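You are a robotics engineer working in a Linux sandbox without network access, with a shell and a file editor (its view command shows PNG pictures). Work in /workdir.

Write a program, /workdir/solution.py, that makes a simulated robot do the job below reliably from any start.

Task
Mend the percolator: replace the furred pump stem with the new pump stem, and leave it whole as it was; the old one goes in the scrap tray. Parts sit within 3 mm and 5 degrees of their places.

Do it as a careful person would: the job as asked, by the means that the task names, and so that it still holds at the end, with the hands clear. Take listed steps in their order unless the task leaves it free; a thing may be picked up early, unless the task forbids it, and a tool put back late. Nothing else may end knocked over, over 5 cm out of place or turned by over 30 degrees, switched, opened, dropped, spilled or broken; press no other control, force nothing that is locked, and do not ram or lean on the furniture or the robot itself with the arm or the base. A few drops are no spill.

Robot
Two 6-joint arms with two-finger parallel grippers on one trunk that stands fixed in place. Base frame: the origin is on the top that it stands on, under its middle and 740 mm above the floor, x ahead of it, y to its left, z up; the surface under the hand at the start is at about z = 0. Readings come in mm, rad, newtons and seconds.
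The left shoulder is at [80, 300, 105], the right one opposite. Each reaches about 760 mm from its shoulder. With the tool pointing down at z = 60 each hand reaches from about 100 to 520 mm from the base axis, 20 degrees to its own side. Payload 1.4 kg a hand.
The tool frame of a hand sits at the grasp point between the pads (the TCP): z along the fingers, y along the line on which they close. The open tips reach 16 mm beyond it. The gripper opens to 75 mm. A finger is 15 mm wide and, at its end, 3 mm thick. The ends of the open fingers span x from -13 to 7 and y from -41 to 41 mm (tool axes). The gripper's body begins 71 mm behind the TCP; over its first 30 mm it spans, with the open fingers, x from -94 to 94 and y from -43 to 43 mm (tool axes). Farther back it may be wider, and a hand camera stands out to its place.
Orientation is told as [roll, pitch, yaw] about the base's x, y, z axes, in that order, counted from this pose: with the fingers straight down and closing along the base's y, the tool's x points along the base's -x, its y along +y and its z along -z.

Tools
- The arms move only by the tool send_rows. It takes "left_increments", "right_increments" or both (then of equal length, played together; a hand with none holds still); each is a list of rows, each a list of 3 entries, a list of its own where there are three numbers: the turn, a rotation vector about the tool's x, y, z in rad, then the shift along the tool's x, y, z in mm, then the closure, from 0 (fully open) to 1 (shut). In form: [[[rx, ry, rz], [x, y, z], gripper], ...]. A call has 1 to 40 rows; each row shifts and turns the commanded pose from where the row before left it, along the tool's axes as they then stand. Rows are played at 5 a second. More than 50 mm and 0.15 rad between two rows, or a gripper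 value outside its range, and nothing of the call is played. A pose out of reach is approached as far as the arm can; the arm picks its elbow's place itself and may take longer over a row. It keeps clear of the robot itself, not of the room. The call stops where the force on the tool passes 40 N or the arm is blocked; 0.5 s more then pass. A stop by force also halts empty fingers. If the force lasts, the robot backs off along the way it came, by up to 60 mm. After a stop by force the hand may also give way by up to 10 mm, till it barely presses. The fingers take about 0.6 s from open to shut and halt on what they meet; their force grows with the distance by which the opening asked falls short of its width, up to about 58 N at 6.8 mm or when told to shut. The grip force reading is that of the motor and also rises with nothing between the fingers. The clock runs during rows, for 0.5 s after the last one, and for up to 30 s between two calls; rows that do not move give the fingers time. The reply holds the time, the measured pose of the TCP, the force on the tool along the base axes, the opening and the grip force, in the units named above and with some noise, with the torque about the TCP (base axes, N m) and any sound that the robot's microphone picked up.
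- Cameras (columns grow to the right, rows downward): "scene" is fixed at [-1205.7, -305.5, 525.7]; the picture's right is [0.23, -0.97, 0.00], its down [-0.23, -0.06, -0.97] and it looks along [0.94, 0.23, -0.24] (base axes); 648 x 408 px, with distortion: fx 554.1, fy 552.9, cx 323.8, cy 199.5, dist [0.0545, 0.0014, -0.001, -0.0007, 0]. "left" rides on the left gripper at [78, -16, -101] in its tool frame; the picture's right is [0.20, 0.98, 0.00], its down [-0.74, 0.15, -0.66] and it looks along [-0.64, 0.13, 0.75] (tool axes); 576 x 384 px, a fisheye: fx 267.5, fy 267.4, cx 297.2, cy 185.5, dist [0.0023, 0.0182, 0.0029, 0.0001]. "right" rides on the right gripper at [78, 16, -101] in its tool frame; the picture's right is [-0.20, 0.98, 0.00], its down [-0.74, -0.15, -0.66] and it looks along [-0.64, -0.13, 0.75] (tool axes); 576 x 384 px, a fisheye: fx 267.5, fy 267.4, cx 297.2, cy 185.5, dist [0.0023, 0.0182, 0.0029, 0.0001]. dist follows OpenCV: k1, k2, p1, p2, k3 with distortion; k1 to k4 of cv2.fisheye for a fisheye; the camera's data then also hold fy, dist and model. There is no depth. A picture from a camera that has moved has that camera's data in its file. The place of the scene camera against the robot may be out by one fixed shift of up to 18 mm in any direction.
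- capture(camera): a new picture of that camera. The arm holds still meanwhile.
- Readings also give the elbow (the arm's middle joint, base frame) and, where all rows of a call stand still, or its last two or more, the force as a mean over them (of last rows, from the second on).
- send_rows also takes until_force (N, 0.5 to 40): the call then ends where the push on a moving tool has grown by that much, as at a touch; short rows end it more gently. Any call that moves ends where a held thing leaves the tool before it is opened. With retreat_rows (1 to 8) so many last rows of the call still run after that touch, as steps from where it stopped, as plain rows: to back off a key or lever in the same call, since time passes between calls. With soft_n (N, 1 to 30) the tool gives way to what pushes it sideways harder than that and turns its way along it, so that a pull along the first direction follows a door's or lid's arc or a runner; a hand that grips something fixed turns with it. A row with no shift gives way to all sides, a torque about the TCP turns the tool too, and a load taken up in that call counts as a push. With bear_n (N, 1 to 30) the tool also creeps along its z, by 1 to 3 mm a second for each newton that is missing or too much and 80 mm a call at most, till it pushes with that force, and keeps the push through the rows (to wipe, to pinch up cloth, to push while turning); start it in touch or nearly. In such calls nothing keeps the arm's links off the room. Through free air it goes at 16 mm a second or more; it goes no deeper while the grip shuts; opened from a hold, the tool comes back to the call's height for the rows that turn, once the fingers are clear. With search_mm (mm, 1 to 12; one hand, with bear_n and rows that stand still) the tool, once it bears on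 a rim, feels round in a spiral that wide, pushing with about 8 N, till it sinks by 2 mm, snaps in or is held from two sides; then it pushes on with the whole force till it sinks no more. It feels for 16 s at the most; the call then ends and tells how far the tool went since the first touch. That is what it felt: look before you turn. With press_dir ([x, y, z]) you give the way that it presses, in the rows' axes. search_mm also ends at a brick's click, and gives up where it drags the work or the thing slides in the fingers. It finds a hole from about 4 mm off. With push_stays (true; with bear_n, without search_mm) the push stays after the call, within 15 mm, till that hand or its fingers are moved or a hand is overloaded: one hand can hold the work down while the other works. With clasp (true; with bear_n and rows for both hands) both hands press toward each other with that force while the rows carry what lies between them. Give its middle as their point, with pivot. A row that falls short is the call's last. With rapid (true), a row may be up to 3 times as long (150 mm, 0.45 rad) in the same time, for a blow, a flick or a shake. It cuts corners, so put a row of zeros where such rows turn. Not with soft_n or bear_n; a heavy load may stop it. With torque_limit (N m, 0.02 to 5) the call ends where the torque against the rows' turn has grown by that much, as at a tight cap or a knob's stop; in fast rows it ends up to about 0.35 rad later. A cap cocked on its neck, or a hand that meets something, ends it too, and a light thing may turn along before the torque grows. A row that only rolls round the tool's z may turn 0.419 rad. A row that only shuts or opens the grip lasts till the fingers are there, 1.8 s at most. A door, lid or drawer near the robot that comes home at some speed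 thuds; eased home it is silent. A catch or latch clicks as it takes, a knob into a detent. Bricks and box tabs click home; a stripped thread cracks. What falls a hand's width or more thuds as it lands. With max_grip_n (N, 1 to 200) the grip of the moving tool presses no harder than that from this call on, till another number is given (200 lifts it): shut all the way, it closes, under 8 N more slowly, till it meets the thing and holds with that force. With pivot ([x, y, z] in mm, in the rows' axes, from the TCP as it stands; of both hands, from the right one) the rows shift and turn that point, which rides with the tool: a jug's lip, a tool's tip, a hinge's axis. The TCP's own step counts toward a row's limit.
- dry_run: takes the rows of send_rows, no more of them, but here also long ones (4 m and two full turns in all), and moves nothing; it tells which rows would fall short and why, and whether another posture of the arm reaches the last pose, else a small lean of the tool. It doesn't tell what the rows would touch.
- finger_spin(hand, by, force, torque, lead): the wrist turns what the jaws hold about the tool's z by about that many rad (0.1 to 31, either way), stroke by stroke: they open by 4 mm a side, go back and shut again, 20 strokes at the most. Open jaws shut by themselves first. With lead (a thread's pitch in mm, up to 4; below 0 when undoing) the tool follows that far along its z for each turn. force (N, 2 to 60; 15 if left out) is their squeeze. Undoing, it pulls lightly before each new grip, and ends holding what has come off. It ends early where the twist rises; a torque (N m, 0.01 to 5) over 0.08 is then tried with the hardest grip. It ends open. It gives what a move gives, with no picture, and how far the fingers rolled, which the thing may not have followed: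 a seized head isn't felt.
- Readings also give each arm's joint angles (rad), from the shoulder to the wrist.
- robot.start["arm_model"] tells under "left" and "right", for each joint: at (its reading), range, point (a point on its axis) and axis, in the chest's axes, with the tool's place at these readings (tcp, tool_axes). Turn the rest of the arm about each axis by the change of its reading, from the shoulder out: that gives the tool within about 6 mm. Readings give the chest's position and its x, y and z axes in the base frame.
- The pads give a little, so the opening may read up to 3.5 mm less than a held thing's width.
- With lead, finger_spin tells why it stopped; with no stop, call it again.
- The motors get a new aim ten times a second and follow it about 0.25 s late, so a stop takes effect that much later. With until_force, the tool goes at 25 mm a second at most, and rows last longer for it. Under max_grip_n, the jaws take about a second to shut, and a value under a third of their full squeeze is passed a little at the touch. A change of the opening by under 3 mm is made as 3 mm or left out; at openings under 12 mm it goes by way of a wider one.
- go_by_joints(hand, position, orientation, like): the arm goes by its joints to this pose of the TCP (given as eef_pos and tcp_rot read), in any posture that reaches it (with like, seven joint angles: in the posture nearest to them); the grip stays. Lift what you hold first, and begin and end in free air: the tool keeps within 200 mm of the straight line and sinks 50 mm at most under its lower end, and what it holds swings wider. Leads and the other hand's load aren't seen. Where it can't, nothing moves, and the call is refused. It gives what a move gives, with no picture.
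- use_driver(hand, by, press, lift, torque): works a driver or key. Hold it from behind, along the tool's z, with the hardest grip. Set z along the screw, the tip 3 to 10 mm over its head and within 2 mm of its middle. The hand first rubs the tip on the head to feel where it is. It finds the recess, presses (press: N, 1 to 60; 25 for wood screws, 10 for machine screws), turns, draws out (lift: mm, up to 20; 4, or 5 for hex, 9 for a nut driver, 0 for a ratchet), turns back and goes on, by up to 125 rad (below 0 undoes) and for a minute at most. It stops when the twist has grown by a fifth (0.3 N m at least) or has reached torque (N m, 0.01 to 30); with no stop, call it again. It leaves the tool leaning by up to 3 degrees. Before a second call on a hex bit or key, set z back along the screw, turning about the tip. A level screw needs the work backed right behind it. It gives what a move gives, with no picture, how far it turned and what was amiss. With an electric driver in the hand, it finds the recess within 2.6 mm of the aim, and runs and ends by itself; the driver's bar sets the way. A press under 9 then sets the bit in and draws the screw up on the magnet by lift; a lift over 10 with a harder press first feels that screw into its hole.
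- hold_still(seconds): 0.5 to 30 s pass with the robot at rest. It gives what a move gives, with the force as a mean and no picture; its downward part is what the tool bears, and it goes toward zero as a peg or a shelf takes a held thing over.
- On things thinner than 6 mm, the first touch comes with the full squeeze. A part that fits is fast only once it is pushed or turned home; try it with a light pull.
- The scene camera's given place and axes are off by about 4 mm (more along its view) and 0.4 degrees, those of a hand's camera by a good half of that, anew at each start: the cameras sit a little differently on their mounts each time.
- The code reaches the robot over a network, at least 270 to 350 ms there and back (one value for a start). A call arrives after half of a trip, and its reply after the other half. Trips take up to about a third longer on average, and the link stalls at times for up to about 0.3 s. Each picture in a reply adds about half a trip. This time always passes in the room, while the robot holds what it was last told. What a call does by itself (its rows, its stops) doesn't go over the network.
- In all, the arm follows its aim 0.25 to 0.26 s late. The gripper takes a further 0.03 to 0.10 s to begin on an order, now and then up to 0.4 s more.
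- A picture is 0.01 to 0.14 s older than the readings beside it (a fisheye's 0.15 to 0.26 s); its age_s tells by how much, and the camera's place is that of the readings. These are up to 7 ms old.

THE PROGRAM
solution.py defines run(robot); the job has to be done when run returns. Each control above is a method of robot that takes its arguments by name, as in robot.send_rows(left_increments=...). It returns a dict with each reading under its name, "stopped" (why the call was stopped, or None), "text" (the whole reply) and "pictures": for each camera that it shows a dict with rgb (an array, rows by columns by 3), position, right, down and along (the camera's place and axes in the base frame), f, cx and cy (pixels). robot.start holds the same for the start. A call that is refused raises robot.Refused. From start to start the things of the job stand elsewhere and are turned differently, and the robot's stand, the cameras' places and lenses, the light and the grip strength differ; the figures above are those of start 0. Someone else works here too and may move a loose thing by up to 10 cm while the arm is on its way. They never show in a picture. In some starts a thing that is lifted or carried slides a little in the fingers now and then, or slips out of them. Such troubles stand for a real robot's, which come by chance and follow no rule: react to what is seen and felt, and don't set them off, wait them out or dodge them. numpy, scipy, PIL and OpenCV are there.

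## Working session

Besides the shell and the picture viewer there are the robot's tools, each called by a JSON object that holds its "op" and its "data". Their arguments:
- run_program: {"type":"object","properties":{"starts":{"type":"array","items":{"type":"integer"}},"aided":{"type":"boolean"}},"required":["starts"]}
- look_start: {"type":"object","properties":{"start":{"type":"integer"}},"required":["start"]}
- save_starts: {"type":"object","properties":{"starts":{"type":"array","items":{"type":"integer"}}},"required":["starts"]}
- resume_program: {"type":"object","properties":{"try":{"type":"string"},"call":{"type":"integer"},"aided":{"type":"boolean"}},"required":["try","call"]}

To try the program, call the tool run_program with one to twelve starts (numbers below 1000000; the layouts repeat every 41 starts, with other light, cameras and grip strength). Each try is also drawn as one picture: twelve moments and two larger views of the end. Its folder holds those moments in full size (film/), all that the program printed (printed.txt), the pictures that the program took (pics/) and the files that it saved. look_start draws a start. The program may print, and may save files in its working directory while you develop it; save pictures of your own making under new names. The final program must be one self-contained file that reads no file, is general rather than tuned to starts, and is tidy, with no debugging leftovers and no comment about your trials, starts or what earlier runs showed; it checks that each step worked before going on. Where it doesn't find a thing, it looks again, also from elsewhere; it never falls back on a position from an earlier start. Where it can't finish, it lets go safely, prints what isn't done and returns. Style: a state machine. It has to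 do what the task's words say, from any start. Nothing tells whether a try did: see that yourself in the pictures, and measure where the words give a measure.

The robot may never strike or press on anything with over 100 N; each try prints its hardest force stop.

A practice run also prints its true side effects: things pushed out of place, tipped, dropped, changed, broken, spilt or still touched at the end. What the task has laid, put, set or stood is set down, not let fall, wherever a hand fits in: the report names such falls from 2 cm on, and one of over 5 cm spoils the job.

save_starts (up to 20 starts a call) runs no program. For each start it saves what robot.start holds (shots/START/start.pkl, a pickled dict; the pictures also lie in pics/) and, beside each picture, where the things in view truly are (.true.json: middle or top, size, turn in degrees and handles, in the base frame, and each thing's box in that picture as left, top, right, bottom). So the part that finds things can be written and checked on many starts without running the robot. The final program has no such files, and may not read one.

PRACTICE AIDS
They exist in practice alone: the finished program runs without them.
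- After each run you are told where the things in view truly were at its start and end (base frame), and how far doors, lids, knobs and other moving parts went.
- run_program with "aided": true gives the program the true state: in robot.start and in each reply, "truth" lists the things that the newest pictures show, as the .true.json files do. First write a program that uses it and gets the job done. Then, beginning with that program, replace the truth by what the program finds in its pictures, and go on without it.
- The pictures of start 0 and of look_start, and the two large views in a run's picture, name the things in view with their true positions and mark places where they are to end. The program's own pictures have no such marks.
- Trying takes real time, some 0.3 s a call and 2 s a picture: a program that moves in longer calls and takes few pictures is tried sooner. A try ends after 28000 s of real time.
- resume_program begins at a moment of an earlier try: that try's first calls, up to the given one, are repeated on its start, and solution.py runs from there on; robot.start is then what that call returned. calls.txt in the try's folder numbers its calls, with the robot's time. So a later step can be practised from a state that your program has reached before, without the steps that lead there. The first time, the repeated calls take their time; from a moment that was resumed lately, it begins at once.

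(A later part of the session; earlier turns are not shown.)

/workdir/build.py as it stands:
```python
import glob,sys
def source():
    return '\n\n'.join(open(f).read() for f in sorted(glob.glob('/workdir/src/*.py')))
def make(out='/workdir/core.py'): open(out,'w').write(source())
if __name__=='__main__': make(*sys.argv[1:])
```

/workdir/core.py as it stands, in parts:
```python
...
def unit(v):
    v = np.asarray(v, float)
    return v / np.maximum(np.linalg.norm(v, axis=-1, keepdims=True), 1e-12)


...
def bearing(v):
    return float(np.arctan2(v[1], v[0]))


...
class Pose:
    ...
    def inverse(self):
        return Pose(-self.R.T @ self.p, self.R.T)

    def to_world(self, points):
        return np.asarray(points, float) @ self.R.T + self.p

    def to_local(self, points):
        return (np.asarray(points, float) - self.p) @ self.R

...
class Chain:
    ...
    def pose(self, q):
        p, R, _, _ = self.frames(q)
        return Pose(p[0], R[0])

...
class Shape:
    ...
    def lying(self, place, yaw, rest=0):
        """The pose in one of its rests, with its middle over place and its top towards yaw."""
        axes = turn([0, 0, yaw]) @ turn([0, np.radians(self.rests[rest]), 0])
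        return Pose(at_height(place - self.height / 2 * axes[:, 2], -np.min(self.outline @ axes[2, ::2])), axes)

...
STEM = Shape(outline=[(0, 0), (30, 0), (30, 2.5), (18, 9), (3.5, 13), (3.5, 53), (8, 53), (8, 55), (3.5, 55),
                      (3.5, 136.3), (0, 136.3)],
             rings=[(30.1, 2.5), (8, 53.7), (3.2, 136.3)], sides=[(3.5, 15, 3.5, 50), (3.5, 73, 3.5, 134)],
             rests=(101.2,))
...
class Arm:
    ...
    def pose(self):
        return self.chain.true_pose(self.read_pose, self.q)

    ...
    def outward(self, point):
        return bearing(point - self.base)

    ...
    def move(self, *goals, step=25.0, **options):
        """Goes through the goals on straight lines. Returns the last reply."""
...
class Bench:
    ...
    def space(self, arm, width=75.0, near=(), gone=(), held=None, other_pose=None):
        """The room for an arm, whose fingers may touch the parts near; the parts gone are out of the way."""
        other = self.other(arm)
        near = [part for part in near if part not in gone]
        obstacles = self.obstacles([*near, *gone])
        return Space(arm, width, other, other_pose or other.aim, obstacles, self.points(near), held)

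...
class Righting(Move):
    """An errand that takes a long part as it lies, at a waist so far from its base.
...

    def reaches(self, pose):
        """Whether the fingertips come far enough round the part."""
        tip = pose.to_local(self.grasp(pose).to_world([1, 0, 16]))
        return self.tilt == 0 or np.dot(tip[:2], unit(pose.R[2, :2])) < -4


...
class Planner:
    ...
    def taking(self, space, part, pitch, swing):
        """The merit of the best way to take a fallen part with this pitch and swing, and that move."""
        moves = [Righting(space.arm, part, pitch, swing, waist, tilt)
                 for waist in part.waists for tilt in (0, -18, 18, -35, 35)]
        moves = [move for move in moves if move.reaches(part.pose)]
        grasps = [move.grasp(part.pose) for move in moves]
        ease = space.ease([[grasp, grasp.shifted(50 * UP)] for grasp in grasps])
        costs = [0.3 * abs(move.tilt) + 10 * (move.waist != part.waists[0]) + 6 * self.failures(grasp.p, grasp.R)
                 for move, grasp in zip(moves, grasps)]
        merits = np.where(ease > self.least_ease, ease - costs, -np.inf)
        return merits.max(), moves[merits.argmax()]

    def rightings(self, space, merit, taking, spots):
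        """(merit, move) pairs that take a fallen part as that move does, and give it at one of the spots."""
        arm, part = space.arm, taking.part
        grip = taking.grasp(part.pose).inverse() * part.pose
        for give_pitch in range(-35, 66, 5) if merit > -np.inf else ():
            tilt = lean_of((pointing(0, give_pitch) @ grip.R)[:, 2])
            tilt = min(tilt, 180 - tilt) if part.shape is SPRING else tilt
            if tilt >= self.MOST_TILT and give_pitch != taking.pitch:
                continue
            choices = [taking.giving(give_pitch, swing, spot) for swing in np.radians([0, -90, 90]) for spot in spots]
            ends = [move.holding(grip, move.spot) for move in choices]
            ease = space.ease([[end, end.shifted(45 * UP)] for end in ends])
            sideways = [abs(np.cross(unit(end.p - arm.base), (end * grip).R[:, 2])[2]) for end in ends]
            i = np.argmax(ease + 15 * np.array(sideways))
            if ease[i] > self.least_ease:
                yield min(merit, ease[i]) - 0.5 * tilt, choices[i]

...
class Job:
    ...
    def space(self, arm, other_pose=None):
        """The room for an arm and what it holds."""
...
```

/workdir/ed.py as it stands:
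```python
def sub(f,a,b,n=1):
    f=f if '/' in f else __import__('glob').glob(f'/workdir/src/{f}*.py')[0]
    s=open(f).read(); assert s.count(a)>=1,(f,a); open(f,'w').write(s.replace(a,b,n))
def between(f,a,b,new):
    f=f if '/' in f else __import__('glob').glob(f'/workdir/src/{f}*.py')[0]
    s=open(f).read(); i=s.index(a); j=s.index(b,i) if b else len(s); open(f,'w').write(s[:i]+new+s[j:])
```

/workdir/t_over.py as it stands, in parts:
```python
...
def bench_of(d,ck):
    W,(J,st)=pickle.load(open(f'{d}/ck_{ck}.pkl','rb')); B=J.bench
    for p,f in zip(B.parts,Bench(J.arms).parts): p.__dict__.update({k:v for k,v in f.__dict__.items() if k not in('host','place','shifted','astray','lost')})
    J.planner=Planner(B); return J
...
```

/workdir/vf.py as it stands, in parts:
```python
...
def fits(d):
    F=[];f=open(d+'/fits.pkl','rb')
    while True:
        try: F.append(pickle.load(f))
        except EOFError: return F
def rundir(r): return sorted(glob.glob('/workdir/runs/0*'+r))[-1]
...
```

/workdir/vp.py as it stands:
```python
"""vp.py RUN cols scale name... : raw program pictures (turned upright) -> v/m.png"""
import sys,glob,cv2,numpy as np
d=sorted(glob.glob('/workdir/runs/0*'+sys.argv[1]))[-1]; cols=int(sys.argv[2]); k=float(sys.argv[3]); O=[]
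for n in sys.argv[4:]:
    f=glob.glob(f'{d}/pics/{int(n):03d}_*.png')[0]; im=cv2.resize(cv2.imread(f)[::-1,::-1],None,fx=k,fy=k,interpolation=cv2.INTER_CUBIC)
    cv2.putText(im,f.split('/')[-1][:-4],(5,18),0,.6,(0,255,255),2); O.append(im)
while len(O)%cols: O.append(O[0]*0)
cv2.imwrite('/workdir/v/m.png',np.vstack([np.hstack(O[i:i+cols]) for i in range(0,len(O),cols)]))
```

```bash
cd /workdir && sed -n 361,700p src/60_job.py
```

```text
        part = next(part for part in bench.parts[::-1] if part.lost)
        riders, centre = bench.with_riders(part), at_height((part.place or part.pose).p, 0)
        chart = Chart(centre, 450, 8.0)
        chance = bench.open_table(chart, part) * np.exp(-np.linalg.norm(chart.points - centre, axis=-1) / 110)
        for _ in range(14):
            point = chart.peaks(chance * spread_over(chance, np.hypot(*chart.stencil(70)) < 70), 1, 0)[0]
            chance[np.linalg.norm(chart.points - point, axis=-1) < 50] *= 0.3
            arm = min(self.arms, key=lambda arm: length(point - arm.base))
            for picture in itertools.islice(self.views(arm, point, 20, riders), 1):
                pose = self.seen_twice(part, picture)
                if pose is not None:
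                    part.place, part.host, part.lost, part.astray = pose, None, False, False
                    return self.choose
                chance[ndimage.binary_erosion(in_view(chart.points, picture, bench.screens(riders)), iterations=2)
                       & (np.linalg.norm(chart.points - picture.camera.p, axis=-1) < 450)] *= 0.1
        self.troubles += 4
        part.lost = part.host is None
        raise Trouble(f"the {part.name} isn't to be found")

    def reach_handle(self):
        """The other hand goes to the pot's handle, since the lid is a push fit."""
        bench, move = self.bench, self.move
        arm, before = bench.other(move.arm), bench.pot.place.p
        picture = self.find(arm, bench.lid)
        if length(bench.pot.place.p - before) > 15:
            return self.choose
        self.follow_handle([picture], 16)
        move.brace = self.planner.handle_grasp(arm, move.grasp(bench.lid.pose))
        self.park(move.arm)
        arm.closure = 1 - HANDLE_OPENING / 75
        self.travel(arm, move.brace.shifted(-45 * move.brace.R[:, 2]))
        shifts = span(20, 1)[:, None] * move.brace.R[:, 1]
        weights, dark = darkest(bench.bar_middles(HANDLE[5:10]) + shifts[:, None], [arm.look()], bench.pot.place)
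        if dark > 0.5:
            move.brace = move.brace.shifted(weights @ shifts)
        arm.settle(move.brace.shifted(-45 * move.brace.R[:, 2]), 1.5)
        self.holder = arm
        return self.take_handle

    def take_handle(self):
        bench, move, arm = self.bench, self.move, self.holder
        before = bench.pot.place.p
        self.find(move.arm, bench.lid)
        if length(bench.pot.place.p - before) > 18:
            raise Moved("the pot isn't where it was")
        if arm.feel(move.brace, 6, 8) > 10:
            raise Trouble("the hand met something at the handle")
        arm.settle(arm.aim, 1.5)
        arm.grip(0, 30)
        if not 10 < arm.width < 26:
            raise Trouble("the hand missed the handle")
        return self.grasp

    def approach(self):
        """Sees that the part is still in its place."""
        part = self.move.part
        before = part.pose.p
        self.find(self.move.arm, part)
        if length(part.pose.p - before) > 25 or part.fallen != self.move.fallen:
            return self.choose
        return self.pinch if isinstance(self.move, Flip) else self.grasp

    def grasp(self):
        move = self.move
        arm, part = move.arm, move.part
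        self.park(self.bench.other(arm))
        arm.closure = 0.0
        if move.rights:
            arm.grip(part.opening)
        over = move.grasp(part.pose).shifted(self.hover() * UP)
        if part.shape is SPRING and not move.rights:
            pictures = self.look_across(arm, over.shifted(10 * UP), 50)
        else:
            self.travel(arm, over)
            pictures = [arm.look()]
        try:
            pose = self.measure(part, pictures)
        except Moved:
            part.missed()
            raise
        if part.fallen != move.fallen:
            raise Moved(f"the {part.name} isn't as it looked")
        grasp = move.grasp(pose)
        arm.closure = 1 - part.opening / 75
        arm.settle(grasp.shifted(self.hover() * UP), 1.5)
        if arm.feel(grasp, 5, 6) > (7 if move.rights else 3):
            raise Trouble(f"the hand met something at the {part.name}")
        arm.settle(arm.aim, 0.8)
        arm.grip(0, part.force)
        if not -3 < arm.width - part.width < (9 if part.fallen and part.shape is SPRING else 3):
            part.missed()
            raise Trouble(f"the fingers closed to {arm.width:.0f} mm on the {part.name}")
        self.grip = arm.pose.inverse() * (pose if part.fallen else upright(pose.p))
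        self.grip.p[1] = 0
        if part.shape is SPRING:
            self.threaded = np.zeros(3) if part.host is None else self.off_stem(part.host)
        return self.lift

    def lift(self):
        bench, arm, part = self.bench, self.move.arm, self.move.part
        start, rise = arm.aim, self.planner.lift(part, part.pose.p, part.host)
        if arm.feel(start.shifted(rise * UP), 25 if part is bench.lid else 8, 6) > 5:
            arm.feel(start, 5, 4)
            self.grip = None
            raise Trouble(f"the {part.name} doesn't come off")
        part.host, part.astray = None, False
        self.check_grip(arm.look())
        if self.holder is not None:
            self.let_go_of_pot()
        self.nudges, self.correction = 0, part.correction
        return self.set_down if self.move.host is None else self.align

    def set_down(self):
        bench, move = self.bench, self.move
        arm = move.arm
        if move.spot[2] > 0 and not self.find_tray(arm):
            move.spot = at_height(bench.tray.p, TRAY_FLOOR)
        self.park(bench.other(arm))
        self.travel(arm, self.holding_at(move.spot + 45 * UP))
        self.check_grip(arm.look())
        arm.move(self.holding_at(move.spot + 16 * UP), step=12)
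        short = arm.feel(self.holding_at(move.spot - 22 * UP), 4, 3, slack=30)
        if short >= 30:
            self.check_grip(arm.look())
        if not move.rights and (not short or self.footing()[2] > move.spot[2] + 10):
            bench.block(move.spot)
            raise Trouble(f"the {move.part.name} didn't meet the table")
        return self.release

    def pinch(self):
        """Takes a flat part that lies on its back by its rim, and lifts it."""
        move = self.move
        arm, part = move.arm, move.part
        self.park(self.bench.other(arm))
        arm.closure = 1 - move.opening / 75
        self.travel(arm, move.grasp(part.pose, -30).shifted(20 * UP))
        before = part.pose
        pose = self.measure(part, [arm.look()])
        if pose.angle_to(before) > 0.3:
            raise Moved(f"the {part.name} isn't as it looked")
        arm.settle(move.grasp(pose, -20), 1.0)
        for depth in (-5, move.DEPTH):
            if arm.feel(move.grasp(pose, depth), 5, 4) > 5:
                raise Trouble(f"the hand met something at the {part.name}")
        arm.grip(0, 25)
        arm.move(arm.aim.shifted(90 * UP), step=5)
        if arm.width < 1:
            part.missed()
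            raise Trouble(f"the fingers missed the rim of the {part.name}")
        self.grip = move.grip
        return self.turn_over

    def turn_over(self):
        """Stands the pinched part on its far edge, base down, and lets the near edge down on one finger."""
        move = self.move
        arm, part = move.arm, move.part
        self.travel(arm, self.holding_at(move.spot + 35 * UP))
        arm.feel(self.holding_at(move.spot - 6 * UP), 4, 4)
        self.grip, part.place = None, upright(move.spot)
        arm.grip(move.opening)
        for pose in move.leaving():
            arm.feel(pose, 5, 4)
        return self.check

    def align(self):
        """Holds the part over its host, and measures both in the same pictures."""
        bench, move = self.bench, self.move
        arm, part, host = move.arm, move.part, move.host
        top = bench.top(host.root)
        self.park(bench.other(arm))
        over = self.holding_at(at_height(host.pose.p, top + (15 if part.shape is STEM else 27)))
        pictures = self.look_across(arm, over, part.shape.radius + 43)
        self.check_grip(pictures[-1])
        try:
            pose = self.measure(host, pictures)
        except Moved:
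            return self.find_host
        if host.shape is STEM:
            self.target = pose.to_world(STEM.height * UP) + (part.seat - STEM.height) * UP
        else:
            self.target = at_height(pose.to_world(POT.height * UP), pose.p[2] + part.seat)
        return self.seat

    def find_host(self):
        """The host has been moved: looks for it, and plans the rest of the move anew."""
        move = self.move
        self.troubles += 1
        if self.troubles > self.MOST_TROUBLES:
            raise Trouble(f"the {move.host.name} can't be made out")
        self.find(self.bench.other(move.arm), move.host)
        self.move = self.planner.again(move)
        return self.set_down if self.move.host is None else self.align

    def seat(self):
        """Lowers the part by feel."""
        bench, move = self.bench, self.move
        arm, part = move.arm, move.part
        nudge = np.add(NUDGES[self.nudges], (part.lead, SIDE_LEAD)) * [1, arm.inward]
        target = self.target + self.correction + turn([0, 0, arm.outward(self.target) + move.give_swing]) @ [*nudge, 0]
        clear = self.clearance()
        entry = 12 if part.shape is STEM else clear - 9
        arm.settle(self.holding_at(target + clear * UP), 1.0, step=10)
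        arm.heard = ""
        if not arm.feel(self.holding_at(target + entry * UP), 5, 8 if part.shape is STEM else 4):
            arm.settle(arm.aim, 0.5)
            arm.feel(self.holding_at(target - 8 * UP), 3, 2, slack=12)
        if 5.5 <= self.shortfall() < 22:
            self.check_grip(arm.look())
        short = self.shortfall()
        if part is bench.lid and (short < 7 or "snap" in arm.heard):
            return self.press_lid
        if part is bench.spring and short < SPRING.height:
            miss = self.off_stem(move.host) - self.threaded
            if length(miss) < 7:
                return self.release
            self.correction = self.correction - 5 * turn([0, 0, bearing(arm.aim.R[:, 2])]) @ unit(miss)
        elif -6.5 < short < 5.5:
            return self.release
        return self.back_off

    def back_off(self):
        """Lifts a part that is blocked, for another try."""
        arm = self.move.arm
        self.nudges += 1
        arm.move(arm.aim.shifted((self.clearance() - self.shortfall()) * UP), step=6)
        if self.nudges == len(NUDGES):
            raise Trouble(f"the {self.move.part.name} doesn't go on")
        return self.align

    def press_lid(self):
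        """Pushes the lid till it is heard to snap home.

        A lid that cocks leans the way it has to go. If a level one fails twice, the stem under it is seated anew.
        """
        arm, lid = self.move.arm, self.bench.lid
        touch = arm.pose
        for force in (22, 31):
            if "snap" not in arm.heard:
                arm.feel(touch.shifted(-0.8 * force * UP), force, 2, slack=30)
            arm.move(arm.pose.shifted(1.5 * UP), step=8)
            if "snap" in arm.heard:
                return self.release
            self.check_grip(arm.look())
            if lean_of(lid.place.R[:, 2]) > 2.5:
                self.correction = self.correction + 3 * unit(at_height(lid.place.R[:, 2], 0))
                return self.back_off
        self.troubles += 2
        self.lid_failures += 1
        lid.astray = True
        self.bench.new.astray = self.lid_failures % 2 == 0
        return self.release

    def release(self):
        move = self.move
        arm, part = move.arm, move.part
        part.place, part.host = arm.pose * self.grip, move.host
        if not part.fallen:
            part.place = upright(self.footing())
        self.grip = None
        arm.grip(part.opening)
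        if part.shape is SPRING and part.host is not None:
            arm.grip(0, part.force)
            if arm.width < part.width - 3:
                part.astray = part.lost = True
            arm.grip(part.opening)
        arm.move(arm.aim.shifted(max(self.bench.top(part.root) + 29 - arm.aim.p[2], 30) * UP), step=10)
        return self.check

    def check(self):
        """Sees that the part is where it was put."""
        arm, part = self.move.arm, self.move.part
        picture = self.find(arm, part)
        if part.host is None or part.shape is SPRING:
            return self.choose
        pose, share = fit_standing(part.shape, part.pose, [picture], self.bench.screens([part]), 4, 4, 0.05)
        if share < 0.3 or length(pose.p - part.pose.p) > 8:
            part.astray = True
            raise Trouble(f"the {part.name} isn't in its seat")
        return self.check_lean if part.shape is BASKET else self.choose

    def check_lean(self):
        """Sees by the basket that the stem is down in the well of the pot's floor; on its rim it leans towards it."""
        bench, arm = self.bench, self.move.arm
        stem, basket = bench.new, bench.basket
        pictures = self.look_across(arm, arm.aim, 60)
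        pot, _ = fit_standing(POT, bench.pot.pose, pictures, bench.screens([bench.pot]), lean=0.05)
        seat = pot * upright((stem.seat + basket.seat) * UP)
        pose, share = fit_leaning(BASKET, seat, pictures, bench.screens([basket]))
        axis = pose.R[:, 2] @ seat.R
        if share > FOUND and lean_of(axis) > 2.5:
            stem.astray, stem.correction = True, stem.correction + 3 * unit(at_height(axis, 0))
            raise Trouble(f"the {stem.name} leans in the pot")
        return self.choose

    def recover(self):
        """Gets the hands clear; a part that is still held is put aside."""
        move = self.move
        if move is None:
            return self.choose if self.bench.tray else self.locate
        arm = move.arm
        self.planner.snags.append(move.grasp(move.part.pose) if self.grip is None else self.holding_at(move.end))
        if self.grip is None and arm.closure > 1 - move.opening / 75:
            arm.grip(move.opening)
        if self.holder is not None:
            self.let_go_of_pot()
        if arm.aim.p[2] < 170:
            arm.feel(Pose(at_height(arm.aim.p, 175), arm.aim.R), 10, 10)
        if self.grip is None:
            return self.choose
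        if not move.rights:
            self.move = self.planner.aside(move.part, [arm], [arm], move)
        return self.turn_over if isinstance(move, Flip) else self.set_down

    def give_up(self):
        """Lowers what is held till it rests, lets go and lifts the hands."""
        for arm in self.arms:
            if self.carries(arm):
                arm.feel(arm.pose.shifted(-(self.footing()[2] + 10) * UP), 4, 5)
            if self.carries(arm) or arm is self.holder:
                arm.grip(arm.width + 24)
            if arm.pose.p[2] < 170:
                arm.feel(Pose(at_height(arm.pose.p, 175), arm.aim.R), 10, 10)
        return None

    def finish(self):
        for arm in self.arms:
            self.park(arm)
        return None


def run(robot):
    job = Job(robot)
    job.run(job.survey)
```

```bash
cd /workdir && cat src/00_head.py src/26_parts.py; sed -n 1,110p src/25_shapes.py; python vp.py 75_start231 2 1 2>&1 | tail -3; ls runs/075_start231/pics | head -30
```

```text
"""Replaces the pump stem of a percolator."""

import itertools
from functools import lru_cache

import cv2
import numpy as np
from scipy import ndimage
from scipy.sparse import coo_matrix
from scipy.sparse.csgraph import connected_components
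from scipy.spatial import cKDTree
from scipy.spatial.transform import Rotation

# The gripper in the tool frame (mm); a finger's y counts from its pad.
FINGERTIP_CORNERS = np.array([[5.7, -39.5, 16.0], [5.7, 39.5, 16.0]])
FINGER_SOLIDS = [
    [(6, 0, 16), (6, 3, 16), (-4, 0, 16), (-4, 2, 16), (7, 0, 0), (7, 6, 0), (-13, 0, 0), (-13, 3, 0)],
    [(7, 0, 0), (7, 6, 0), (-13, 0, 0), (11, 0, -52), (11, 25, -52), (-62, 0, -58), (11, 25, -70), (11, 0, -70)],
]
PALM_SOLID = [(x, y, z) for x in (-45, 34) for y in (-46, 46) for z in (-71, -100)]
# Balls (x, y, z, radius) that cover a finger from its tip to its heel, and the rest of the hand.
FINGER_BALLS = np.array([(1, 2, 11, 5), (-3, 3, 0, 9), (-8, 5, -15, 13), (-2, 10, -33, 13), (-24, 6, -33, 13),
                         (-1, 12, -55, 15), (-28, 10, -55, 15), (-54, 6, -58, 15), (-80, 4, -67, 13)], float)
HAND_BALLS = np.array([(x, y, -88, 22) for x in (-26, 16) for y in (-28, 28)]
                      + [(0, 0, z, 34) for z in (-118, -150, -186)] + [(55, 0, -120, 16), (86, 0, -110, 28)], float)
# The pole between the arms, as (radius, height) corners, and the plate under each arm.
POLE = [(50, 0), (50, 45), (38, 50), (38, 100), (22, 110), (22, 600)]
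BASE_PLATE = (70.0, 200.0, 15.0)

UP = np.array([0.0, 0.0, 1.0])
FINGERS_DOWN = np.diag([-1.0, 1.0, -1.0])

FOUND = 0.5  # the share of a shape's edges that has to fit a picture
SOUND_ERROR = 0.55  # pixels by which features may miss after a good calibration
SURVEY_VIEWS = [  # degrees inward, radius, height, pitch, swing, roll
    (0, 270, 230, 25, 0, 0), (-40, 220, 210, 15, 0, 0), (-10, 200, 205, 15, 0, -25), (20, 260, 260, 35, -25, 20),
    (30, 200, 205, 15, 0, 0), (45, 270, 235, 25, 25, -25), (55, 200, 280, 40, 0, 0), (60, 190, 205, 15, 0, 25),
    (85, 180, 205, 15, 0, 0), (35, 280, 225, 22, 0, 0)]
POT = Shape(outline=[(0, 0), (57, 0), (52.3, 124), (49.2, 124), (53, 4), (0, 4)], rings=[(52.4, 122.4), (49.2, 124)])
LID = Shape(outline=[(0, 0), (49, 0), (49, 6), (53.7, 6), (53.7, 7), (35, 15), (14, 20), (14.5, 40), (11, 46), (0, 47)],
            rings=[(53.7, 7), (11.1, 45.3)], sides=[(14.3, 22, 14.5, 38)],
            under=[(53.7, 6.3), (44.7, 0)], rests=(138, 180))
SPREADER = Shape(outline=[(0, 0), (43.2, 0), (43.2, 1), (10.2, 6), (10.2, 14.2), (0, 14.2)],
                 rings=[(43.2, 1), (10.1, 14), (3.9, 14)], sides=[(10.1, 8, 10.1, 13.5)],
                 under=[(43.2, 0), (3.9, 0)], rests=(180,))
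BASKET = Shape(outline=[(0, 0), (43.1, 0), (43.1, 38.2), (42.1, 39.2), (40.3, 39.2), (40.3, 2.7), (6.8, 2.7),
                        (6.8, 38.7), (0, 39)],
               rings=[(43.1, 38.4), (40.1, 39), (6.9, 38.7), (3.8, 39), (43.1, 1), (40.1, 2.7)],
               sides=[(6.8, 8, 6.8, 37), (43.1, 4, 43.1, 36)])
STEM = Shape(outline=[(0, 0), (30, 0), (30, 2.5), (18, 9), (3.5, 13), (3.5, 53), (8, 53), (8, 55), (3.5, 55),
                      (3.5, 136.3), (0, 136.3)],
             rings=[(30.1, 2.5), (8, 53.7), (3.2, 136.3)], sides=[(3.5, 15, 3.5, 50), (3.5, 73, 3.5, 134)],
             rests=(101.2,))
SPRING = Shape(outline=[(0, 0), (6.8, 0), (6.8, 16), (0, 16)],
               rings=[(6.5, 15.5), (6.5, 0.5)], sides=[(7, 1, 7, 15)], rests=(90,))

# Middle lines of the pot's handle and spout (mm from its axis towards the handle, height).
HANDLE = np.array([(66, 112), (76, 112), (87, 112), (94, 107), (98, 101), (98, 90), (97, 80), (96, 70), (96, 59),
                   (95, 48), (91, 42), (85, 37), (76, 35), (67, 34)], float)
SPOUT = np.linspace((-58, 65), (-87, 118), 8)
BEAD = Shape(outline=[(0, -8), (8, -8), (8, 8), (0, 8)], rings=[])  # a short piece of either
TRAY_SIZE = (200.0, 110.0, 28.0)
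TRAY_FLOOR = 4.0
HANDLE_OPENING = 44.0
class Shape:
    """A turned part: its outline of (radius, height) corners, and which of its edges show in pictures.

    From below, the rings under show instead. rests are the degrees of tilt at which it can lie on a table.
    """

    def __init__(self, outline, rings, sides=(), under=(), rests=()):
        self.outline, self.rests = np.array(outline, float), rests
        self.rings, self.under, self.sides = np.array(rings, float), under, np.array(sides, float).reshape(-1, 4)
        self.radius, self.height = self.outline.max(axis=0)

    def middle(self, pose):
        return pose.to_world(self.height / 2 * UP)

    def lying(self, place, yaw, rest=0):
        """The pose in one of its rests, with its middle over place and its top towards yaw."""
        axes = turn([0, 0, yaw]) @ turn([0, np.radians(self.rests[rest]), 0])
        return Pose(at_height(place - self.height / 2 * axes[:, 2], -np.min(self.outline @ axes[2, ::2])), axes)

    def edges(self, eye):
        """Points and directions of the edges, as seen from eye (all in the part's frame)."""
        points, directions = [], []
        for r, z in self.under if self.under and eye[2] < 0 else self.rings:
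            angles = np.linspace(0, 2 * np.pi, int(14 + 1.3 * r), endpoint=False) + bearing(eye)
            points.append(np.stack([r * np.cos(angles), r * np.sin(angles), np.full(len(angles), z)], axis=1))
            directions.append(np.stack([-np.sin(angles), np.cos(angles), 0 * angles], axis=1))
        for r0, z0, r1, z1 in self.sides:
            r, z = np.linspace((r0, z0), (r1, z1), int(min(z1 - z0, 70) / 3) + 2).T
            slope = (r1 - r0) / (z1 - z0)
            cosine = (r0 + slope * (eye[2] - z0)) / max(np.hypot(eye[0], eye[1]), 1e-6)
            for side in (-1, 1) if abs(cosine) < 1 else ():
                out = heading(bearing(eye) + side * np.arccos(cosine))
                points.append(r[:, None] * out + z[:, None] * UP)
                directions.append(np.tile(unit(slope * out + UP), (len(r), 1)))
        return np.concatenate(points), np.concatenate(directions)

    def hides(self, points, eye):
        """Which of the points this shape hides from the eye (all in the part's frame)."""
        way = unit(eye[:2] - points[:, :2])
        hidden = np.abs(way[:, 0] * eye[1] - way[:, 1] * eye[0]) < self.radius
        points = points[hidden]
        sight = eye - points
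        (r0, z0), (r1, z1) = self.outline[:-1].T, self.outline[1:].T
        r0, r1, z1 = r0 - 0.15, r1 - 0.15, np.where(np.abs(z1 - z0) < 0.01, z0 - 0.01, z1)
        slope = (r1 - r0) / (z1 - z0)
        r, rise = r0 + slope * (points[:, 2:] - z0), slope * sight[:, 2:]
        a = np.sum(sight[:, :2] ** 2, axis=1, keepdims=True) - rise ** 2
        b = np.sum(sight[:, :2] * points[:, :2], axis=1, keepdims=True) - rise * r
        c = np.sum(points[:, :2] ** 2, axis=1, keepdims=True) - r ** 2
        square = b * b - a * c
        share = (np.array([-1, 1])[:, None, None] * np.sqrt(np.abs(square)) - b) / a
        along = (points[:, 2:] + share * sight[:, 2:] - z0) / (z1 - z0)
        hit = (square > 0) & (along >= 0) & (along <= 1) & (share < 1)
        hidden[hidden] = np.any(hit & (share * np.linalg.norm(sight, axis=1, keepdims=True) > 1.5), axis=(0, 2))
        return hidden


def upright(place):
    return Pose(place, np.eye(3))


def in_view(points, picture, screens):
    """Which of the points lie in the picture, hidden neither by the hand nor by a (shape, pose) of screens."""
    shown = sample(picture.usable, picture.project(points)) > 0.99
    for screen, place in screens:
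        shown[shown] = ~screen.hides(place.to_local(points[shown]), place.to_local(picture.camera.p))
    return shown


def visible_edges(shape, pose, picture, screens):
    """Points and directions, in the part's frame, of the edges in view."""
    points, directions = shape.edges(pose.to_local(picture.camera.p))
    shown = in_view(pose.to_world(points), picture, [(shape, pose), *screens])
    return points[shown], directions[shown]


def in_picture(picture, points, directions):
    """Pixels of edge points, and the unit normals of the edges there."""
    pixels = picture.project(points)
    along = unit(picture.project(points + 0.5 * directions) - pixels)
    return pixels, along[..., ::-1] * [-1, 1]


def edge_strength(picture, pixels, normals):
    """How much more the colour changes across these edges than along them, and whether they are in view."""
    xx, xy, yy, usable = np.moveaxis(sample(slopes_of(picture), pixels), -1, 0)
    nx, ny = normals[..., 0], normals[..., 1]
    across = np.maximum(nx * nx * xx + 2 * nx * ny * xy + ny * ny * yy, 0)
    return np.maximum(np.sqrt(across) - np.sqrt(np.maximum(xx + yy - across, 0)), 0), usable > 0.99


def likeness(shape, poses, pictures, screens=(), thin=1):
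    """How well the pictures show the shape at each of these poses, which lie close together."""
    places, axes = np.array([t.p for t in poses]), np.array([t.R for t in poses])
    total, count = np.zeros((2, len(poses)))
    for picture in pictures:
        points, directions = visible_edges(shape, poses[len(poses) // 2], picture, screens)
        for batch in batches(len(poses), 300) if len(points) else ():
            turned = axes[batch].transpose(0, 2, 1)
            strength, usable = edge_strength(picture, *in_picture(
                picture, places[batch, None] + points[::thin] @ turned, directions[::thin] @ turned))
            total[batch] += np.sum(usable * strength / (strength + 4), axis=1)
            count[batch] += usable.sum(axis=1)
    return total / (count + 10)


def match_edges(shape, pose, picture, screens, reach):
    """Edge points in the part's frame, with the pixels and normals of the picture's edges nearest to them."""
    points, directions = visible_edges(shape, pose, picture, screens)
    pixels, normals = in_picture(picture, pose.to_world(points), directions @ pose.R.T)
    return _nx.concatenate(arrs, 0, dtype=dtype, casting=casting)
           ~~~~~~~~~~~~~~~^^^^^^^^^^^^^^^^^^^^^^^^^^^^^^^^^^^^^^^
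ValueError: need at least one array to concatenate
228_left.json
228_left.png
230_left.json
230_left.png
232_left.json
232_left.png
234_left.json
234_left.png
238_right.json
238_right.png
240_right.json
240_right.png
242_right.json
242_right.png
245_left.json
245_left.png
248_left.json
248_left.png
250_left.json
250_left.png
252_left.json
252_left.png
255_left.json
255_left.png
```

```bash
cd /workdir && python vp.py 75_start231 2 1.5 252 255 2>&1 | tail -3; cat vf.py | head -50; cat runs/075_start231/calls.txt | sed -n 215,224p | cut -c1-400
```

```text
"""vf.py RUN_startS cols zoom size call[:SHAPE] ... : pictures with the fits made on them -> v/m.png (zoom 0: whole picture)"""
import sys,glob,core
from dims import *
def fits(d):
    F=[];f=open(d+'/fits.pkl','rb')
    while True:
        try: F.append(pickle.load(f))
        except EOFError: return F
def rundir(r): return sorted(glob.glob('/workdir/runs/0*'+r))[-1]
if __name__=='__main__':
    k=float(sys.argv[3]);size=int(sys.argv[4]);O=[];L=[]
    for a in sys.argv[5:]:
        d=rundir(sys.argv[1])
        if '/' in a: r,a=a.split('/'); d=rundir(r)
        n,*w=a.split(':');p=load(f'{d}/p/{n}.pkl')
        items=[(getattr(core,s),pose) for c,_,s,pose,q in fits(d) if c==int(n)] if 'raw' not in w else []
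        if not size or not items:
            im=cv2.resize(np.ascontiguousarray(p.rgb[:,:,::-1]),None,fx=k,fy=k,interpolation=cv2.INTER_CUBIC)
            for i,(sh,pose) in enumerate(items):
                for u in p.project(pose.to_world(visible_edges(sh,pose,p,[])[0])): cv2.circle(im,tuple(((u+.5)*k*8-4).astype(int).tolist()),6,[(0,0,255),(0,255,255),(255,0,255)][i%3],-1,cv2.LINE_AA,3)
            im=np.ascontiguousarray(im[::-1,::-1])
            if size: c=np.array(im.shape[1::-1])*[.5,.68]; x,y=(c-size*k/2).astype(int); y=min(y,im.shape[0]-int(size*k)); im=im[y:y+int(size*k),x:x+int(size*k)]
            O.append(im)
        else:
            if w: items.sort(key=lambda it:it[0] is not getattr(core,w[0]))
            O.append(draw(p,items,int(k),size))
        L.append(a)
    montage(O,'v/m.png',int(sys.argv[2]),1,L)
215 534.5 s send_rows
216 538.8 s send_rows
217 539.1 s capture
218 540.4 s send_rows
219 543.0 s send_rows
220 545.3 s send_rows
221 546.7 s send_rows
222 553.5 s send_rows
```

View /workdir/v/m.png

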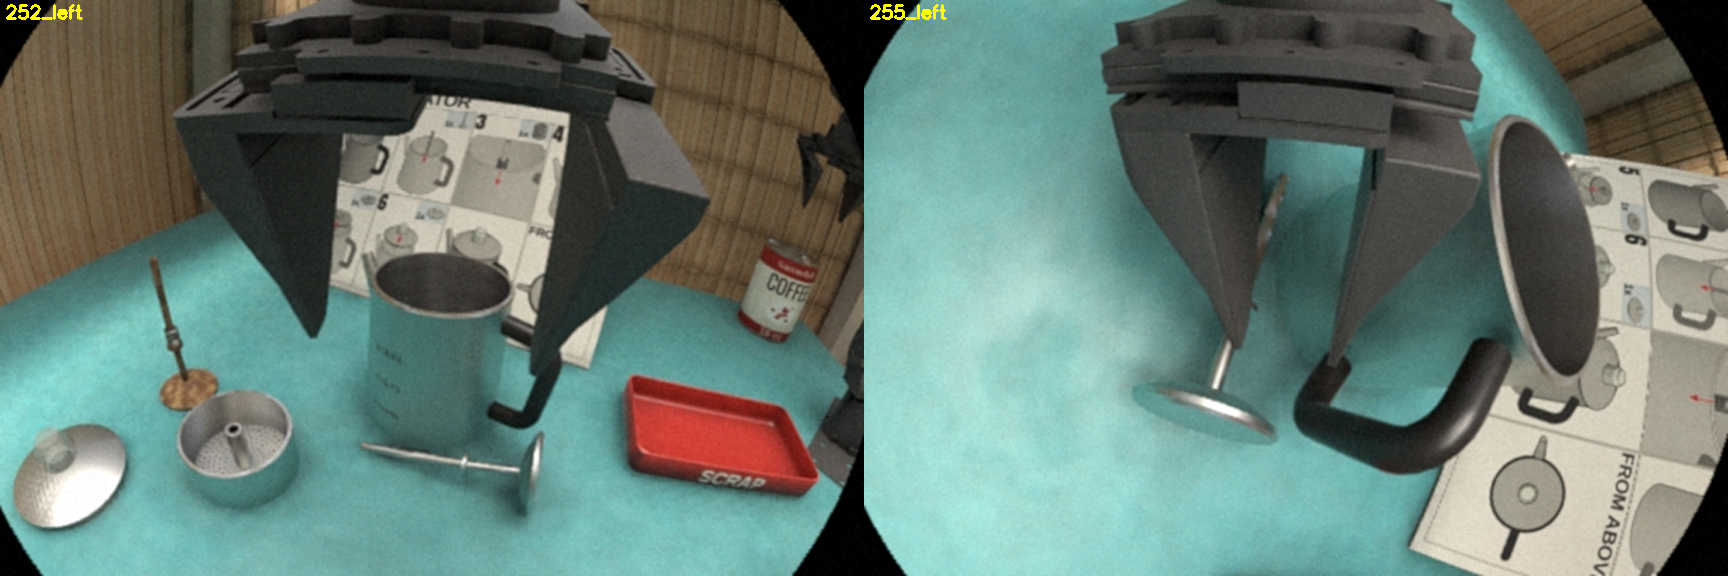

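```bash
cd /workdir && cat src/50_bench.py | sed -n 1,120p; cat src/40_room.py; cat t_sh.py
```

```text
class Part:
    """A thing of the job, how the fingers take it, and where it was last seen.

    width: the fingers' opening on it; floor: how high over its base their tips come;
    pad: how far beyond the TCP its axis crosses the fingers; seat: how high over its host's base it belongs;
    lead: how far outward of its host's axis it is aimed; waists: how far from its base it may be taken when it lies;
    rim, slope: how thick a flat part's rim is, and by how many degrees its top rises from there.
    """

    def __init__(self, name, shape, width=0.0, floor=0.0, pad=0.0, force=0.0, pitch=30.0, seat=0.0, lead=0.0,
                 waists=(), rim=0.0, slope=0.0):
        self.name, self.shape, self.seat, self.lead = name, shape, seat, lead
        self.width, self.floor, self.pad, self.force, self.pitch = width, floor, pad, force, pitch
        self.waists, self.rim, self.slope = waists, rim, slope
        self.opening = width + 24
        self.sides = 12 if shape is SPRING else 2  # from how many the hand can come when it lies
        self.surface = surface_points(shape.outline)
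        self.host = None
        self.place = None
        self.shifted = False  # it was moved only to have it handier
        self.astray = False  # it may not be quite in its seat or place
        self.lost = False
        self.correction = np.zeros(3)  # what a failed try has taught about the aim at its seat

    @property
    def pose(self):
        return self.place if self.host is None else self.host.pose * upright(self.seat * UP)

    @property
    def fallen(self):
        return self.host is None and 45 < lean_of(self.place.R[:, 2]) <= (135 if self.shape is SPRING else 180)

    @property
    def hosts(self):
        return [] if self.host is None else [self.host, *self.host.hosts]

    @property
    def root(self):
        return [self, *self.hosts][-1]

    def missed(self):
        """Notes that it wasn't met in its place; after the second time it counts as lost."""
        self.lost, self.astray, self.waists = self.astray, True, self.waists[::-1]

    def footing(self, pose):
        """The point under its base that is as low as its lowest."""
        return at_height(pose.p, pose.to_world(self.surface)[:, 2].min())

    def grasp(self, base, yaw, pitch):
        """The tool's pose on this part where it stands at base."""
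        axes = pointing(yaw, pitch)
        lowest = min((axes @ corner)[2] for corner in ([6, 0, 16], [-4, 0, 16]))
        return Pose(base - at_height(axes @ [-1, 0, self.pad], lowest - self.floor), axes)


class Bench:
    """What is known of the things on the table, and the room between them."""

    def __init__(self, arms):
        self.arms = arms
        self.pot = Part("pot", POT)
        self.lid = Part("lid", LID, width=28.8, floor=24, pad=7, force=40, pitch=25, seat=119, lead=0.5,
                        rim=7, slope=18)
        self.spreader = Part("spreader plate", SPREADER, width=19.8, floor=3.5, pad=6, force=25, seat=111, lead=0.4,
                             rim=1, slope=4)
        self.basket = Part("basket", BASKET, width=12.6, floor=22, pad=8, force=30, seat=71, lead=0.8)
        self.spring = Part("spring", SPRING, width=13.0, floor=2.5, pad=11, force=15, pitch=35, seat=55, lead=2.2,
                           waists=(8,))
        self.old, self.new = (Part(name, STEM, width=6.0, floor=106, pad=4, force=35, seat=4, lead=1.2,
                                   waists=(66, 38, 104)) for name in ("furred stem", "new stem"))
        self.parts = [self.pot, self.lid, self.spreader, self.basket, self.spring, self.old, self.new]
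        self.lid.host = self.old.host = self.pot
        self.spreader.host = self.basket.host = self.spring.host = self.old
        self.assembly = [(self.spring, self.new), (self.new, self.pot), (self.basket, self.new),
                         (self.spreader, self.new), (self.lid, self.pot)]
        self.handle_bearing = 0.0
        self.tray = None
        self.fixtures = np.concatenate([surface_points(POLE, 10.0)] + [
            box_points(upright(arm.base - [20, 0, 0]), BASE_PLATE) for arm in arms])
        self.chart = Chart([200, 0], 750, 8.0)
        self.free_radius = None

    def other(self, arm):
        return self.arms[self.arms[0] is arm]

    def with_riders(self, part):
        return [other for other in self.parts if other is part or part in other.hosts]

    def known(self, without=()):
        return [part for part in self.parts if part not in without and part.root.place is not None]

    def screens(self, without=()):
        return [(part.shape, part.pose) for part in self.known(without)]

    def top(self, part, without=()):
        """The height of a part with all that sits on it."""
        return max(rider.pose.p[2] + rider.shape.height for rider in self.with_riders(part) if rider not in without)

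    def in_tray(self, part):
        off = np.abs(self.tray.to_local(part.pose.p)[:2])
        return part.host is None and np.all(off < np.array(TRAY_SIZE[:2]) / 2 - 25)

    def waiting(self):
        """The parts that have yet to go into their seats, each with its host."""
        return [(part, host) for part, host in self.assembly if part.host is not host or part.astray]

    def undone(self):
        lines = [f"the {part.name} isn't seated on the {host.name}" for part, host in self.waiting()]
        return lines + ["the furred stem isn't in the scrap tray"] * (not self.in_tray(self.old))

    def bar_middles(self, line):
        """Points along the middle of the pot's handle or spout."""
        return self.pot.pose.p + line[:, :1] * heading(self.handle_bearing) + line[:, 1:] * UP

    def bar_points(self, line):
        return (self.bar_middles(line)[:, None] + 7.5 * np.vstack([np.eye(3), -np.eye(3)])).reshape(-1, 3)

    def points(self, parts, handle=True):
        clouds = [np.zeros((0, 3))] + [part.pose.to_world(part.surface) for part in parts]
        if self.pot in parts:
def surface_points(profile, spacing=6.0):
    """Points on the surface that a line of (radius, height) corners sweeps round the z axis."""
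    points = []
    for a, b in zip(profile, profile[1:]):
        for r, z in np.linspace(a, b, int(np.hypot(b[0] - a[0], b[1] - a[1]) / spacing) + 2):
            angles = np.linspace(0, 2 * np.pi, int(2 * np.pi * r / spacing) + 1, endpoint=False)
            points.append(np.stack([r * np.cos(angles), r * np.sin(angles), np.full(len(angles), z)], axis=1))
    return np.concatenate(points)


def arm_balls(arm, q, width):
    """Middles (for each row of joint angles) and radii of balls that cover an arm, the fingers first."""
    p, R, joints, _ = arm.chain.frames(q)
    fingers = [FINGER_BALLS * [1, side, 1, 1] + [0, side * width / 2, 0, 0] for side in (-1, 1)]
    hand = np.concatenate(fingers + [HAND_BALLS])
    shares = np.linspace(0, 1, 7)[:, None]
    links = [joints[:, j, None] + shares * (joints[:, j + 1] - joints[:, j])[:, None] for j in (1, 2)]
    middles = np.concatenate([p[:, None] + hand[:, :3] @ R.transpose(0, 2, 1), joints[:, 4:5], *links], axis=1)
    return middles + arm.chain.shift, np.concatenate([hand[:, 3], np.full(15, 38.0)])


class Space:
    """Tells how freely an arm, and what it holds, passes between the things round it."""

    WIDE = 25.0  # mm of clearance that need no bettering

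    def __init__(self, arm, width, other, other_pose, points, near=(), held=None):
        """points are obstacles; near are those that the fingers and the held thing may touch."""
        self.arm, self.width, self.held = arm, width, held
        self.far_tree = cKDTree(points)
        self.near_tree = cKDTree(near) if len(near) else None
        q = other.chain.solve([other_pose])[0]
        middles, self.other_radii = arm_balls(other, q + other.chain.slack(q), other.width)
        self.other_middles = middles[0]
        self.other_radii[-14:-7] += 25  # the robot keeps wide of an upper arm

    def margins(self, poses):
        """The clearance in mm and the room of the joints in rad at each pose."""
        chain = self.arm.chain
        q, room = chain.solve(poses)
        middles, radii = arm_balls(self.arm, q + chain.slack(q), self.width)
        body = np.arange(len(radii)) >= 2 * len(FINGER_BALLS)
        heights = middles[..., 2] - radii
        heels = heights[:, [len(FINGER_BALLS) - 1, 2 * len(FINGER_BALLS) - 1]] - 8
        clear = np.minimum(self.gaps(self.far_tree, middles, radii), np.hstack([heights[:, body], heels]).min(axis=1))
        if self.near_tree is not None:
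            clear = np.minimum(clear, self.gaps(self.near_tree, middles[:, body], radii[body]))
        camera = 2 * len(FINGER_BALLS) + len(HAND_BALLS) - 1
        own = np.linalg.norm(middles[:, camera, None] - middles[:, -14:], axis=2).min(axis=1) - radii[camera] - 38
        clear = np.minimum(clear, own + 6)
        if self.held is not None:
            points = np.array([pose.to_world(self.held) for pose in poses])
            clear = np.minimum(clear, self.gaps(self.far_tree, points, np.zeros(len(self.held))))
            clear = np.minimum(clear, points[..., 2].min(axis=1))
            middles = np.concatenate([middles, points[:, ::4]], axis=1)
            radii = np.concatenate([radii, np.full(len(self.held[::4]), 5.0)])
        apart = np.linalg.norm(middles[:, :, None] - self.other_middles, axis=3) - radii[:, None] - self.other_radii
        return np.minimum(clear, apart.min(axis=(1, 2)) - 8), room

    @staticmethod
    def gaps(tree, middles, radii):
        return (np.minimum(tree.query(middles, distance_upper_bound=80)[0], 80) - radii).min(axis=1)

    def ease(self, choices):
        """For each list of poses, the least clearance, lessened where a joint is near its end."""
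        poses = [pose for poses in choices for pose in poses]
        clear, room = np.hstack([self.margins(poses[batch]) for batch in batches(len(poses), 120)])
        ease = np.minimum(np.minimum(clear, self.WIDE), np.where(room > 0.03, room * 150, -50))
        return np.array([part.min() for part in np.split(ease, np.cumsum([len(c) for c in choices])[:-1])])

    def arc(self, a, b):
        """Poses from a to b, swinging round the arm's base."""
        base = self.arm.base
        angles = [self.arm.outward(a.p), self.arm.outward(b.p)]
        ends = [Pose(turn([0, 0, -angle]) @ (end.p - base), turn([0, 0, -angle]) @ end.R)
                for angle, end in zip(angles, (a, b))]
        way = length(ends[1].p - ends[0].p) + abs(angles[1] - angles[0]) * max(ends[0].p[0], ends[1].p[0])
        count = int(max(1, np.ceil(way / 22), np.ceil(a.angle_to(b) / 0.1)))
        return [Pose(base, turn([0, 0, angles[0] + share * (angles[1] - angles[0])])) * ends[0].towards(ends[1], share)
                for share in np.arange(1, count) / count] + [b]

    def detours(self, start, goal):
        """Corners of ways from start to goal. A part that is carried upright stays so."""
        yield [goal]
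        steady = self.held is not None and max(start.R[2, 0], goal.R[2, 0]) < -0.01
        lowest = max(start.p[2], goal.p[2])
        for z in [lowest] + [z for z in range(80, 380, 30) if z > lowest + 10]:
            tops = [Pose(at_height(end.p, z), end.R) for end in (start, goal)]
            yield [*tops, goal]
            yield [Pose(at_height(start.p, z), start.R if steady else goal.R), goal]
            for radius in (190, 250, 320, 400):
                moved = []
                for top in tops:
                    angle = self.arm.outward(top.p)
                    swing = bearing(-top.R[:, 0] * [1, 1, 0] + top.R[:, 2] * [1, 1, 0])
                    axes = turn([0, 0, angle - swing]) @ top.R if steady else pointing(angle, max(20, z / 8))
                    moved.append(Pose(at_height(self.arm.base + radius * heading(angle), z), axes))
                yield [*moved, goal]
                yield [tops[0], *moved, tops[1], goal]
                yield [tops[0].towards(start, 0.6), *moved, tops[1].towards(goal, 0.6), goal]

    def route(self, start, goal, shunned=None):
        """Poses along the shortest way that is clear, or else along the clearest, or None.

        If it can, the way doesn't lead over the point shunned.
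        """
        def way_length(corners):
            return sum(length(b.p - a.p) + 40 * a.angle_to(b) for a, b in zip([start] + corners, corners))

        at_ends, (start_room, _) = self.margins([start, goal])
        at_ends, least_room = np.minimum(at_ends, self.WIDE) - 2, min(0.02, start_room - 0.02)
        best, best_lack = None, np.inf
        for corners in sorted(self.detours(start, goal), key=way_length):
            poses = [pose for a, b in zip([start] + corners, corners) for pose in self.arc(a, b)]
            clear, room = self.margins(poses)
            places = np.array([pose.p for pose in poses])
            from_ends = np.linalg.norm(places[:, None] - [start.p, goal.p], axis=2)
            wanted = np.minimum((at_ends + 0.15 * from_ends).min(axis=1), self.WIDE - 3)
            lack = np.max(wanted - clear)
            if shunned is not None:
                off = np.linalg.norm(np.vstack([places, [start.p, goal.p]])[:, :2] - shunned[:2], axis=1)
                lack = max(lack, 0.12 * (min(115, *off[-2:] - 5) - off.min()))
            if room.min() > least_room and np.all(clear > np.minimum(wanted, 6)) and lack < best_lack:
                best, best_lack = poses, lack
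                if lack <= 0:
                    break
        return best


def box_points(pose, size, spacing=10.0):
    """Points on the top of a box that stands at pose."""
    x, y = np.meshgrid(span(size[0] / 2, spacing), span(size[1] / 2, spacing))
    return pose.to_world(np.stack([x.ravel(), y.ravel(), np.full(x.size, size[2])], axis=1))
"""t_sh.py RUN ck part n : fallen parts near the pot"""
from t_over import *
J=bench_of(rundir(sys.argv[1]),sys.argv[2]); B=J.bench; P=J.planner; part=getattr(B,sys.argv[3]); rng=np.random.default_rng(1)
show=lambda m:'%s pitch %d give %d waist %d tilt %d'%(m.arm.side,m.pitch,m.give_pitch,m.waist,m.tilt)
for a in J.arms: a.aim=a.rest
if int(sys.argv[4])==0:
    t=time.time(); m=P.righting(part); print(time.time()-t,m and show(m)); sys.exit()
for p in B.parts:
    if p.fallen and p is not part: p.place=upright(np.array([500,200,0.]))
part.host=None; R=P.flipping if part.rim else P.righting
for i in range(int(sys.argv[4])):
    while True:
        ang=rng.uniform(-np.pi,np.pi); d=rng.uniform(60,170); yaw=rng.uniform(-np.pi,np.pi)
        part.place=part.shape.lying(B.pot.pose.p+d*heading(ang),yaw,0)
        g=cKDTree(B.obstacles([part])).query(part.pose.to_world(part.surface))[0].min()
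        if 3.5<g<40 and np.hypot(*(part.pose.to_world(part.surface)-B.pot.pose.p)[:,:2].T).min()>58: break
    t=time.time(); r=R(part); s='ang %.0f d %.0f gap %.0f yaw %.0f '%(np.degrees(ang),d,g,np.degrees(yaw))+('RIGHT' if r else '-')
    if r and not part.rim: s+=' '+show(r)
    print(s,'%.0fs'%(time.time()-t),flush=True)
```

```bash
cd /workdir && cat > e_tmp.py <<'EOF'
from ed import *
sub('55','''    def reaches(self, pose):
        """Whether the fingertips come far enough round the part."""
        tip = pose.to_local(self.grasp(pose).to_world([1, 0, 16]))
        return self.tilt == 0 or np.dot(tip[:2], unit(pose.R[2, :2])) < -4
''','''    def fits(self, pose):
        """Whether the fingertips come far enough round the part, and the fingers miss a stem's collar and foot."""
        grasp = pose.inverse() * self.grasp(pose)
        x, y, z = grasp.to_local(self.part.surface).T
        between = (z < 16) & (x < 9) & (x > np.minimum(0.56 * z, 0.85 * z) - 15)
        if self.part.shape is STEM and np.any(between & (np.abs(y) > 5)):
            return False
        return self.tilt == 0 or np.dot(grasp.to_world([1, 0, 16])[:2], unit(pose.R[2, :2])) < -4
''')
sub('55','''        moves = [move for move in moves if move.reaches(part.pose)]
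''','''        moves = [move for move in moves if move.fits(part.pose)]
        if not moves:
            return -np.inf, None
''')
sub('55','''        arm, part = space.arm, taking.part
        grip = taking.grasp(part.pose).inverse() * part.pose
        for give_pitch in range(-35, 66, 5) if merit > -np.inf else ():
''','''        if merit == -np.inf:
            return
        arm, part = space.arm, taking.part
        grip = taking.grasp(part.pose).inverse() * part.pose
        for give_pitch in range(-35, 66, 5):
''')
sub('50','waists=(66, 38, 104)','waists=(66, 31, 104)')
EOF
python e_tmp.py && python build.py core.py && cat > t_fit.py <<'EOF'
from t_over import *
J=bench_of(rundir('72_start231'),'192'); B=J.bench; P=J.planner; part=B.new
part.host=None
part.place=part.shape.lying(np.array([279.,138,0]),np.radians(46),0)
arm=J.arms[0]
along = bearing(part.pose.R[:, 2]) - arm.outward(part.pose.p)
for w in (27,31,35,66,70,75,104):
  for sw in (along,along+np.pi):
    print(w,'%4.0f'%np.degrees(sw),' '.join(''.join('x' if Righting(arm,part,p,sw,w,t).fits(part.pose) else '.' for p in range(-35,46,5)) for t in (0,18,35)))
EOF
python t_fit.py
```

```text
27   97 .....xxxx........ ....xxxxxx....... ..xxxxxxxx.......
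27  277 .............xxxx .............xxxx ............xxxxx
31   97 ......xxxxx...... .....xxxxxx...... ...xxxxxxxx......
31  277 ............xxxxx ...........xxxxxx ...........xxxxxx
35   97 .......xxxxx..... ......xxxxxx..... ....xxxxxxxx.....
35  277 ...........xxxx.. ...........xxxxx. ..........xxxxxxx
66   97 ..xxxxxx......... .....xx.......... .................
66  277 ..............xxx ................. .................
70   97 xxxxxxxxxxxx..... xxxxxxxxxxxxx.... .................
70  277 .........xxxxxxxx ........xxxxxxxxx .................
75   97 xxxxxxxxxxxxxxx.. xxxxxxxxxxxxxx... .................
75  277 .......xxxxxxxxxx ......xxxxxxxxxxx .................
104   97 xxxxxxxxxxxxxxxxx ................. .................
104  277 ...xxxxxxxxxxxxxx ................. .................
```

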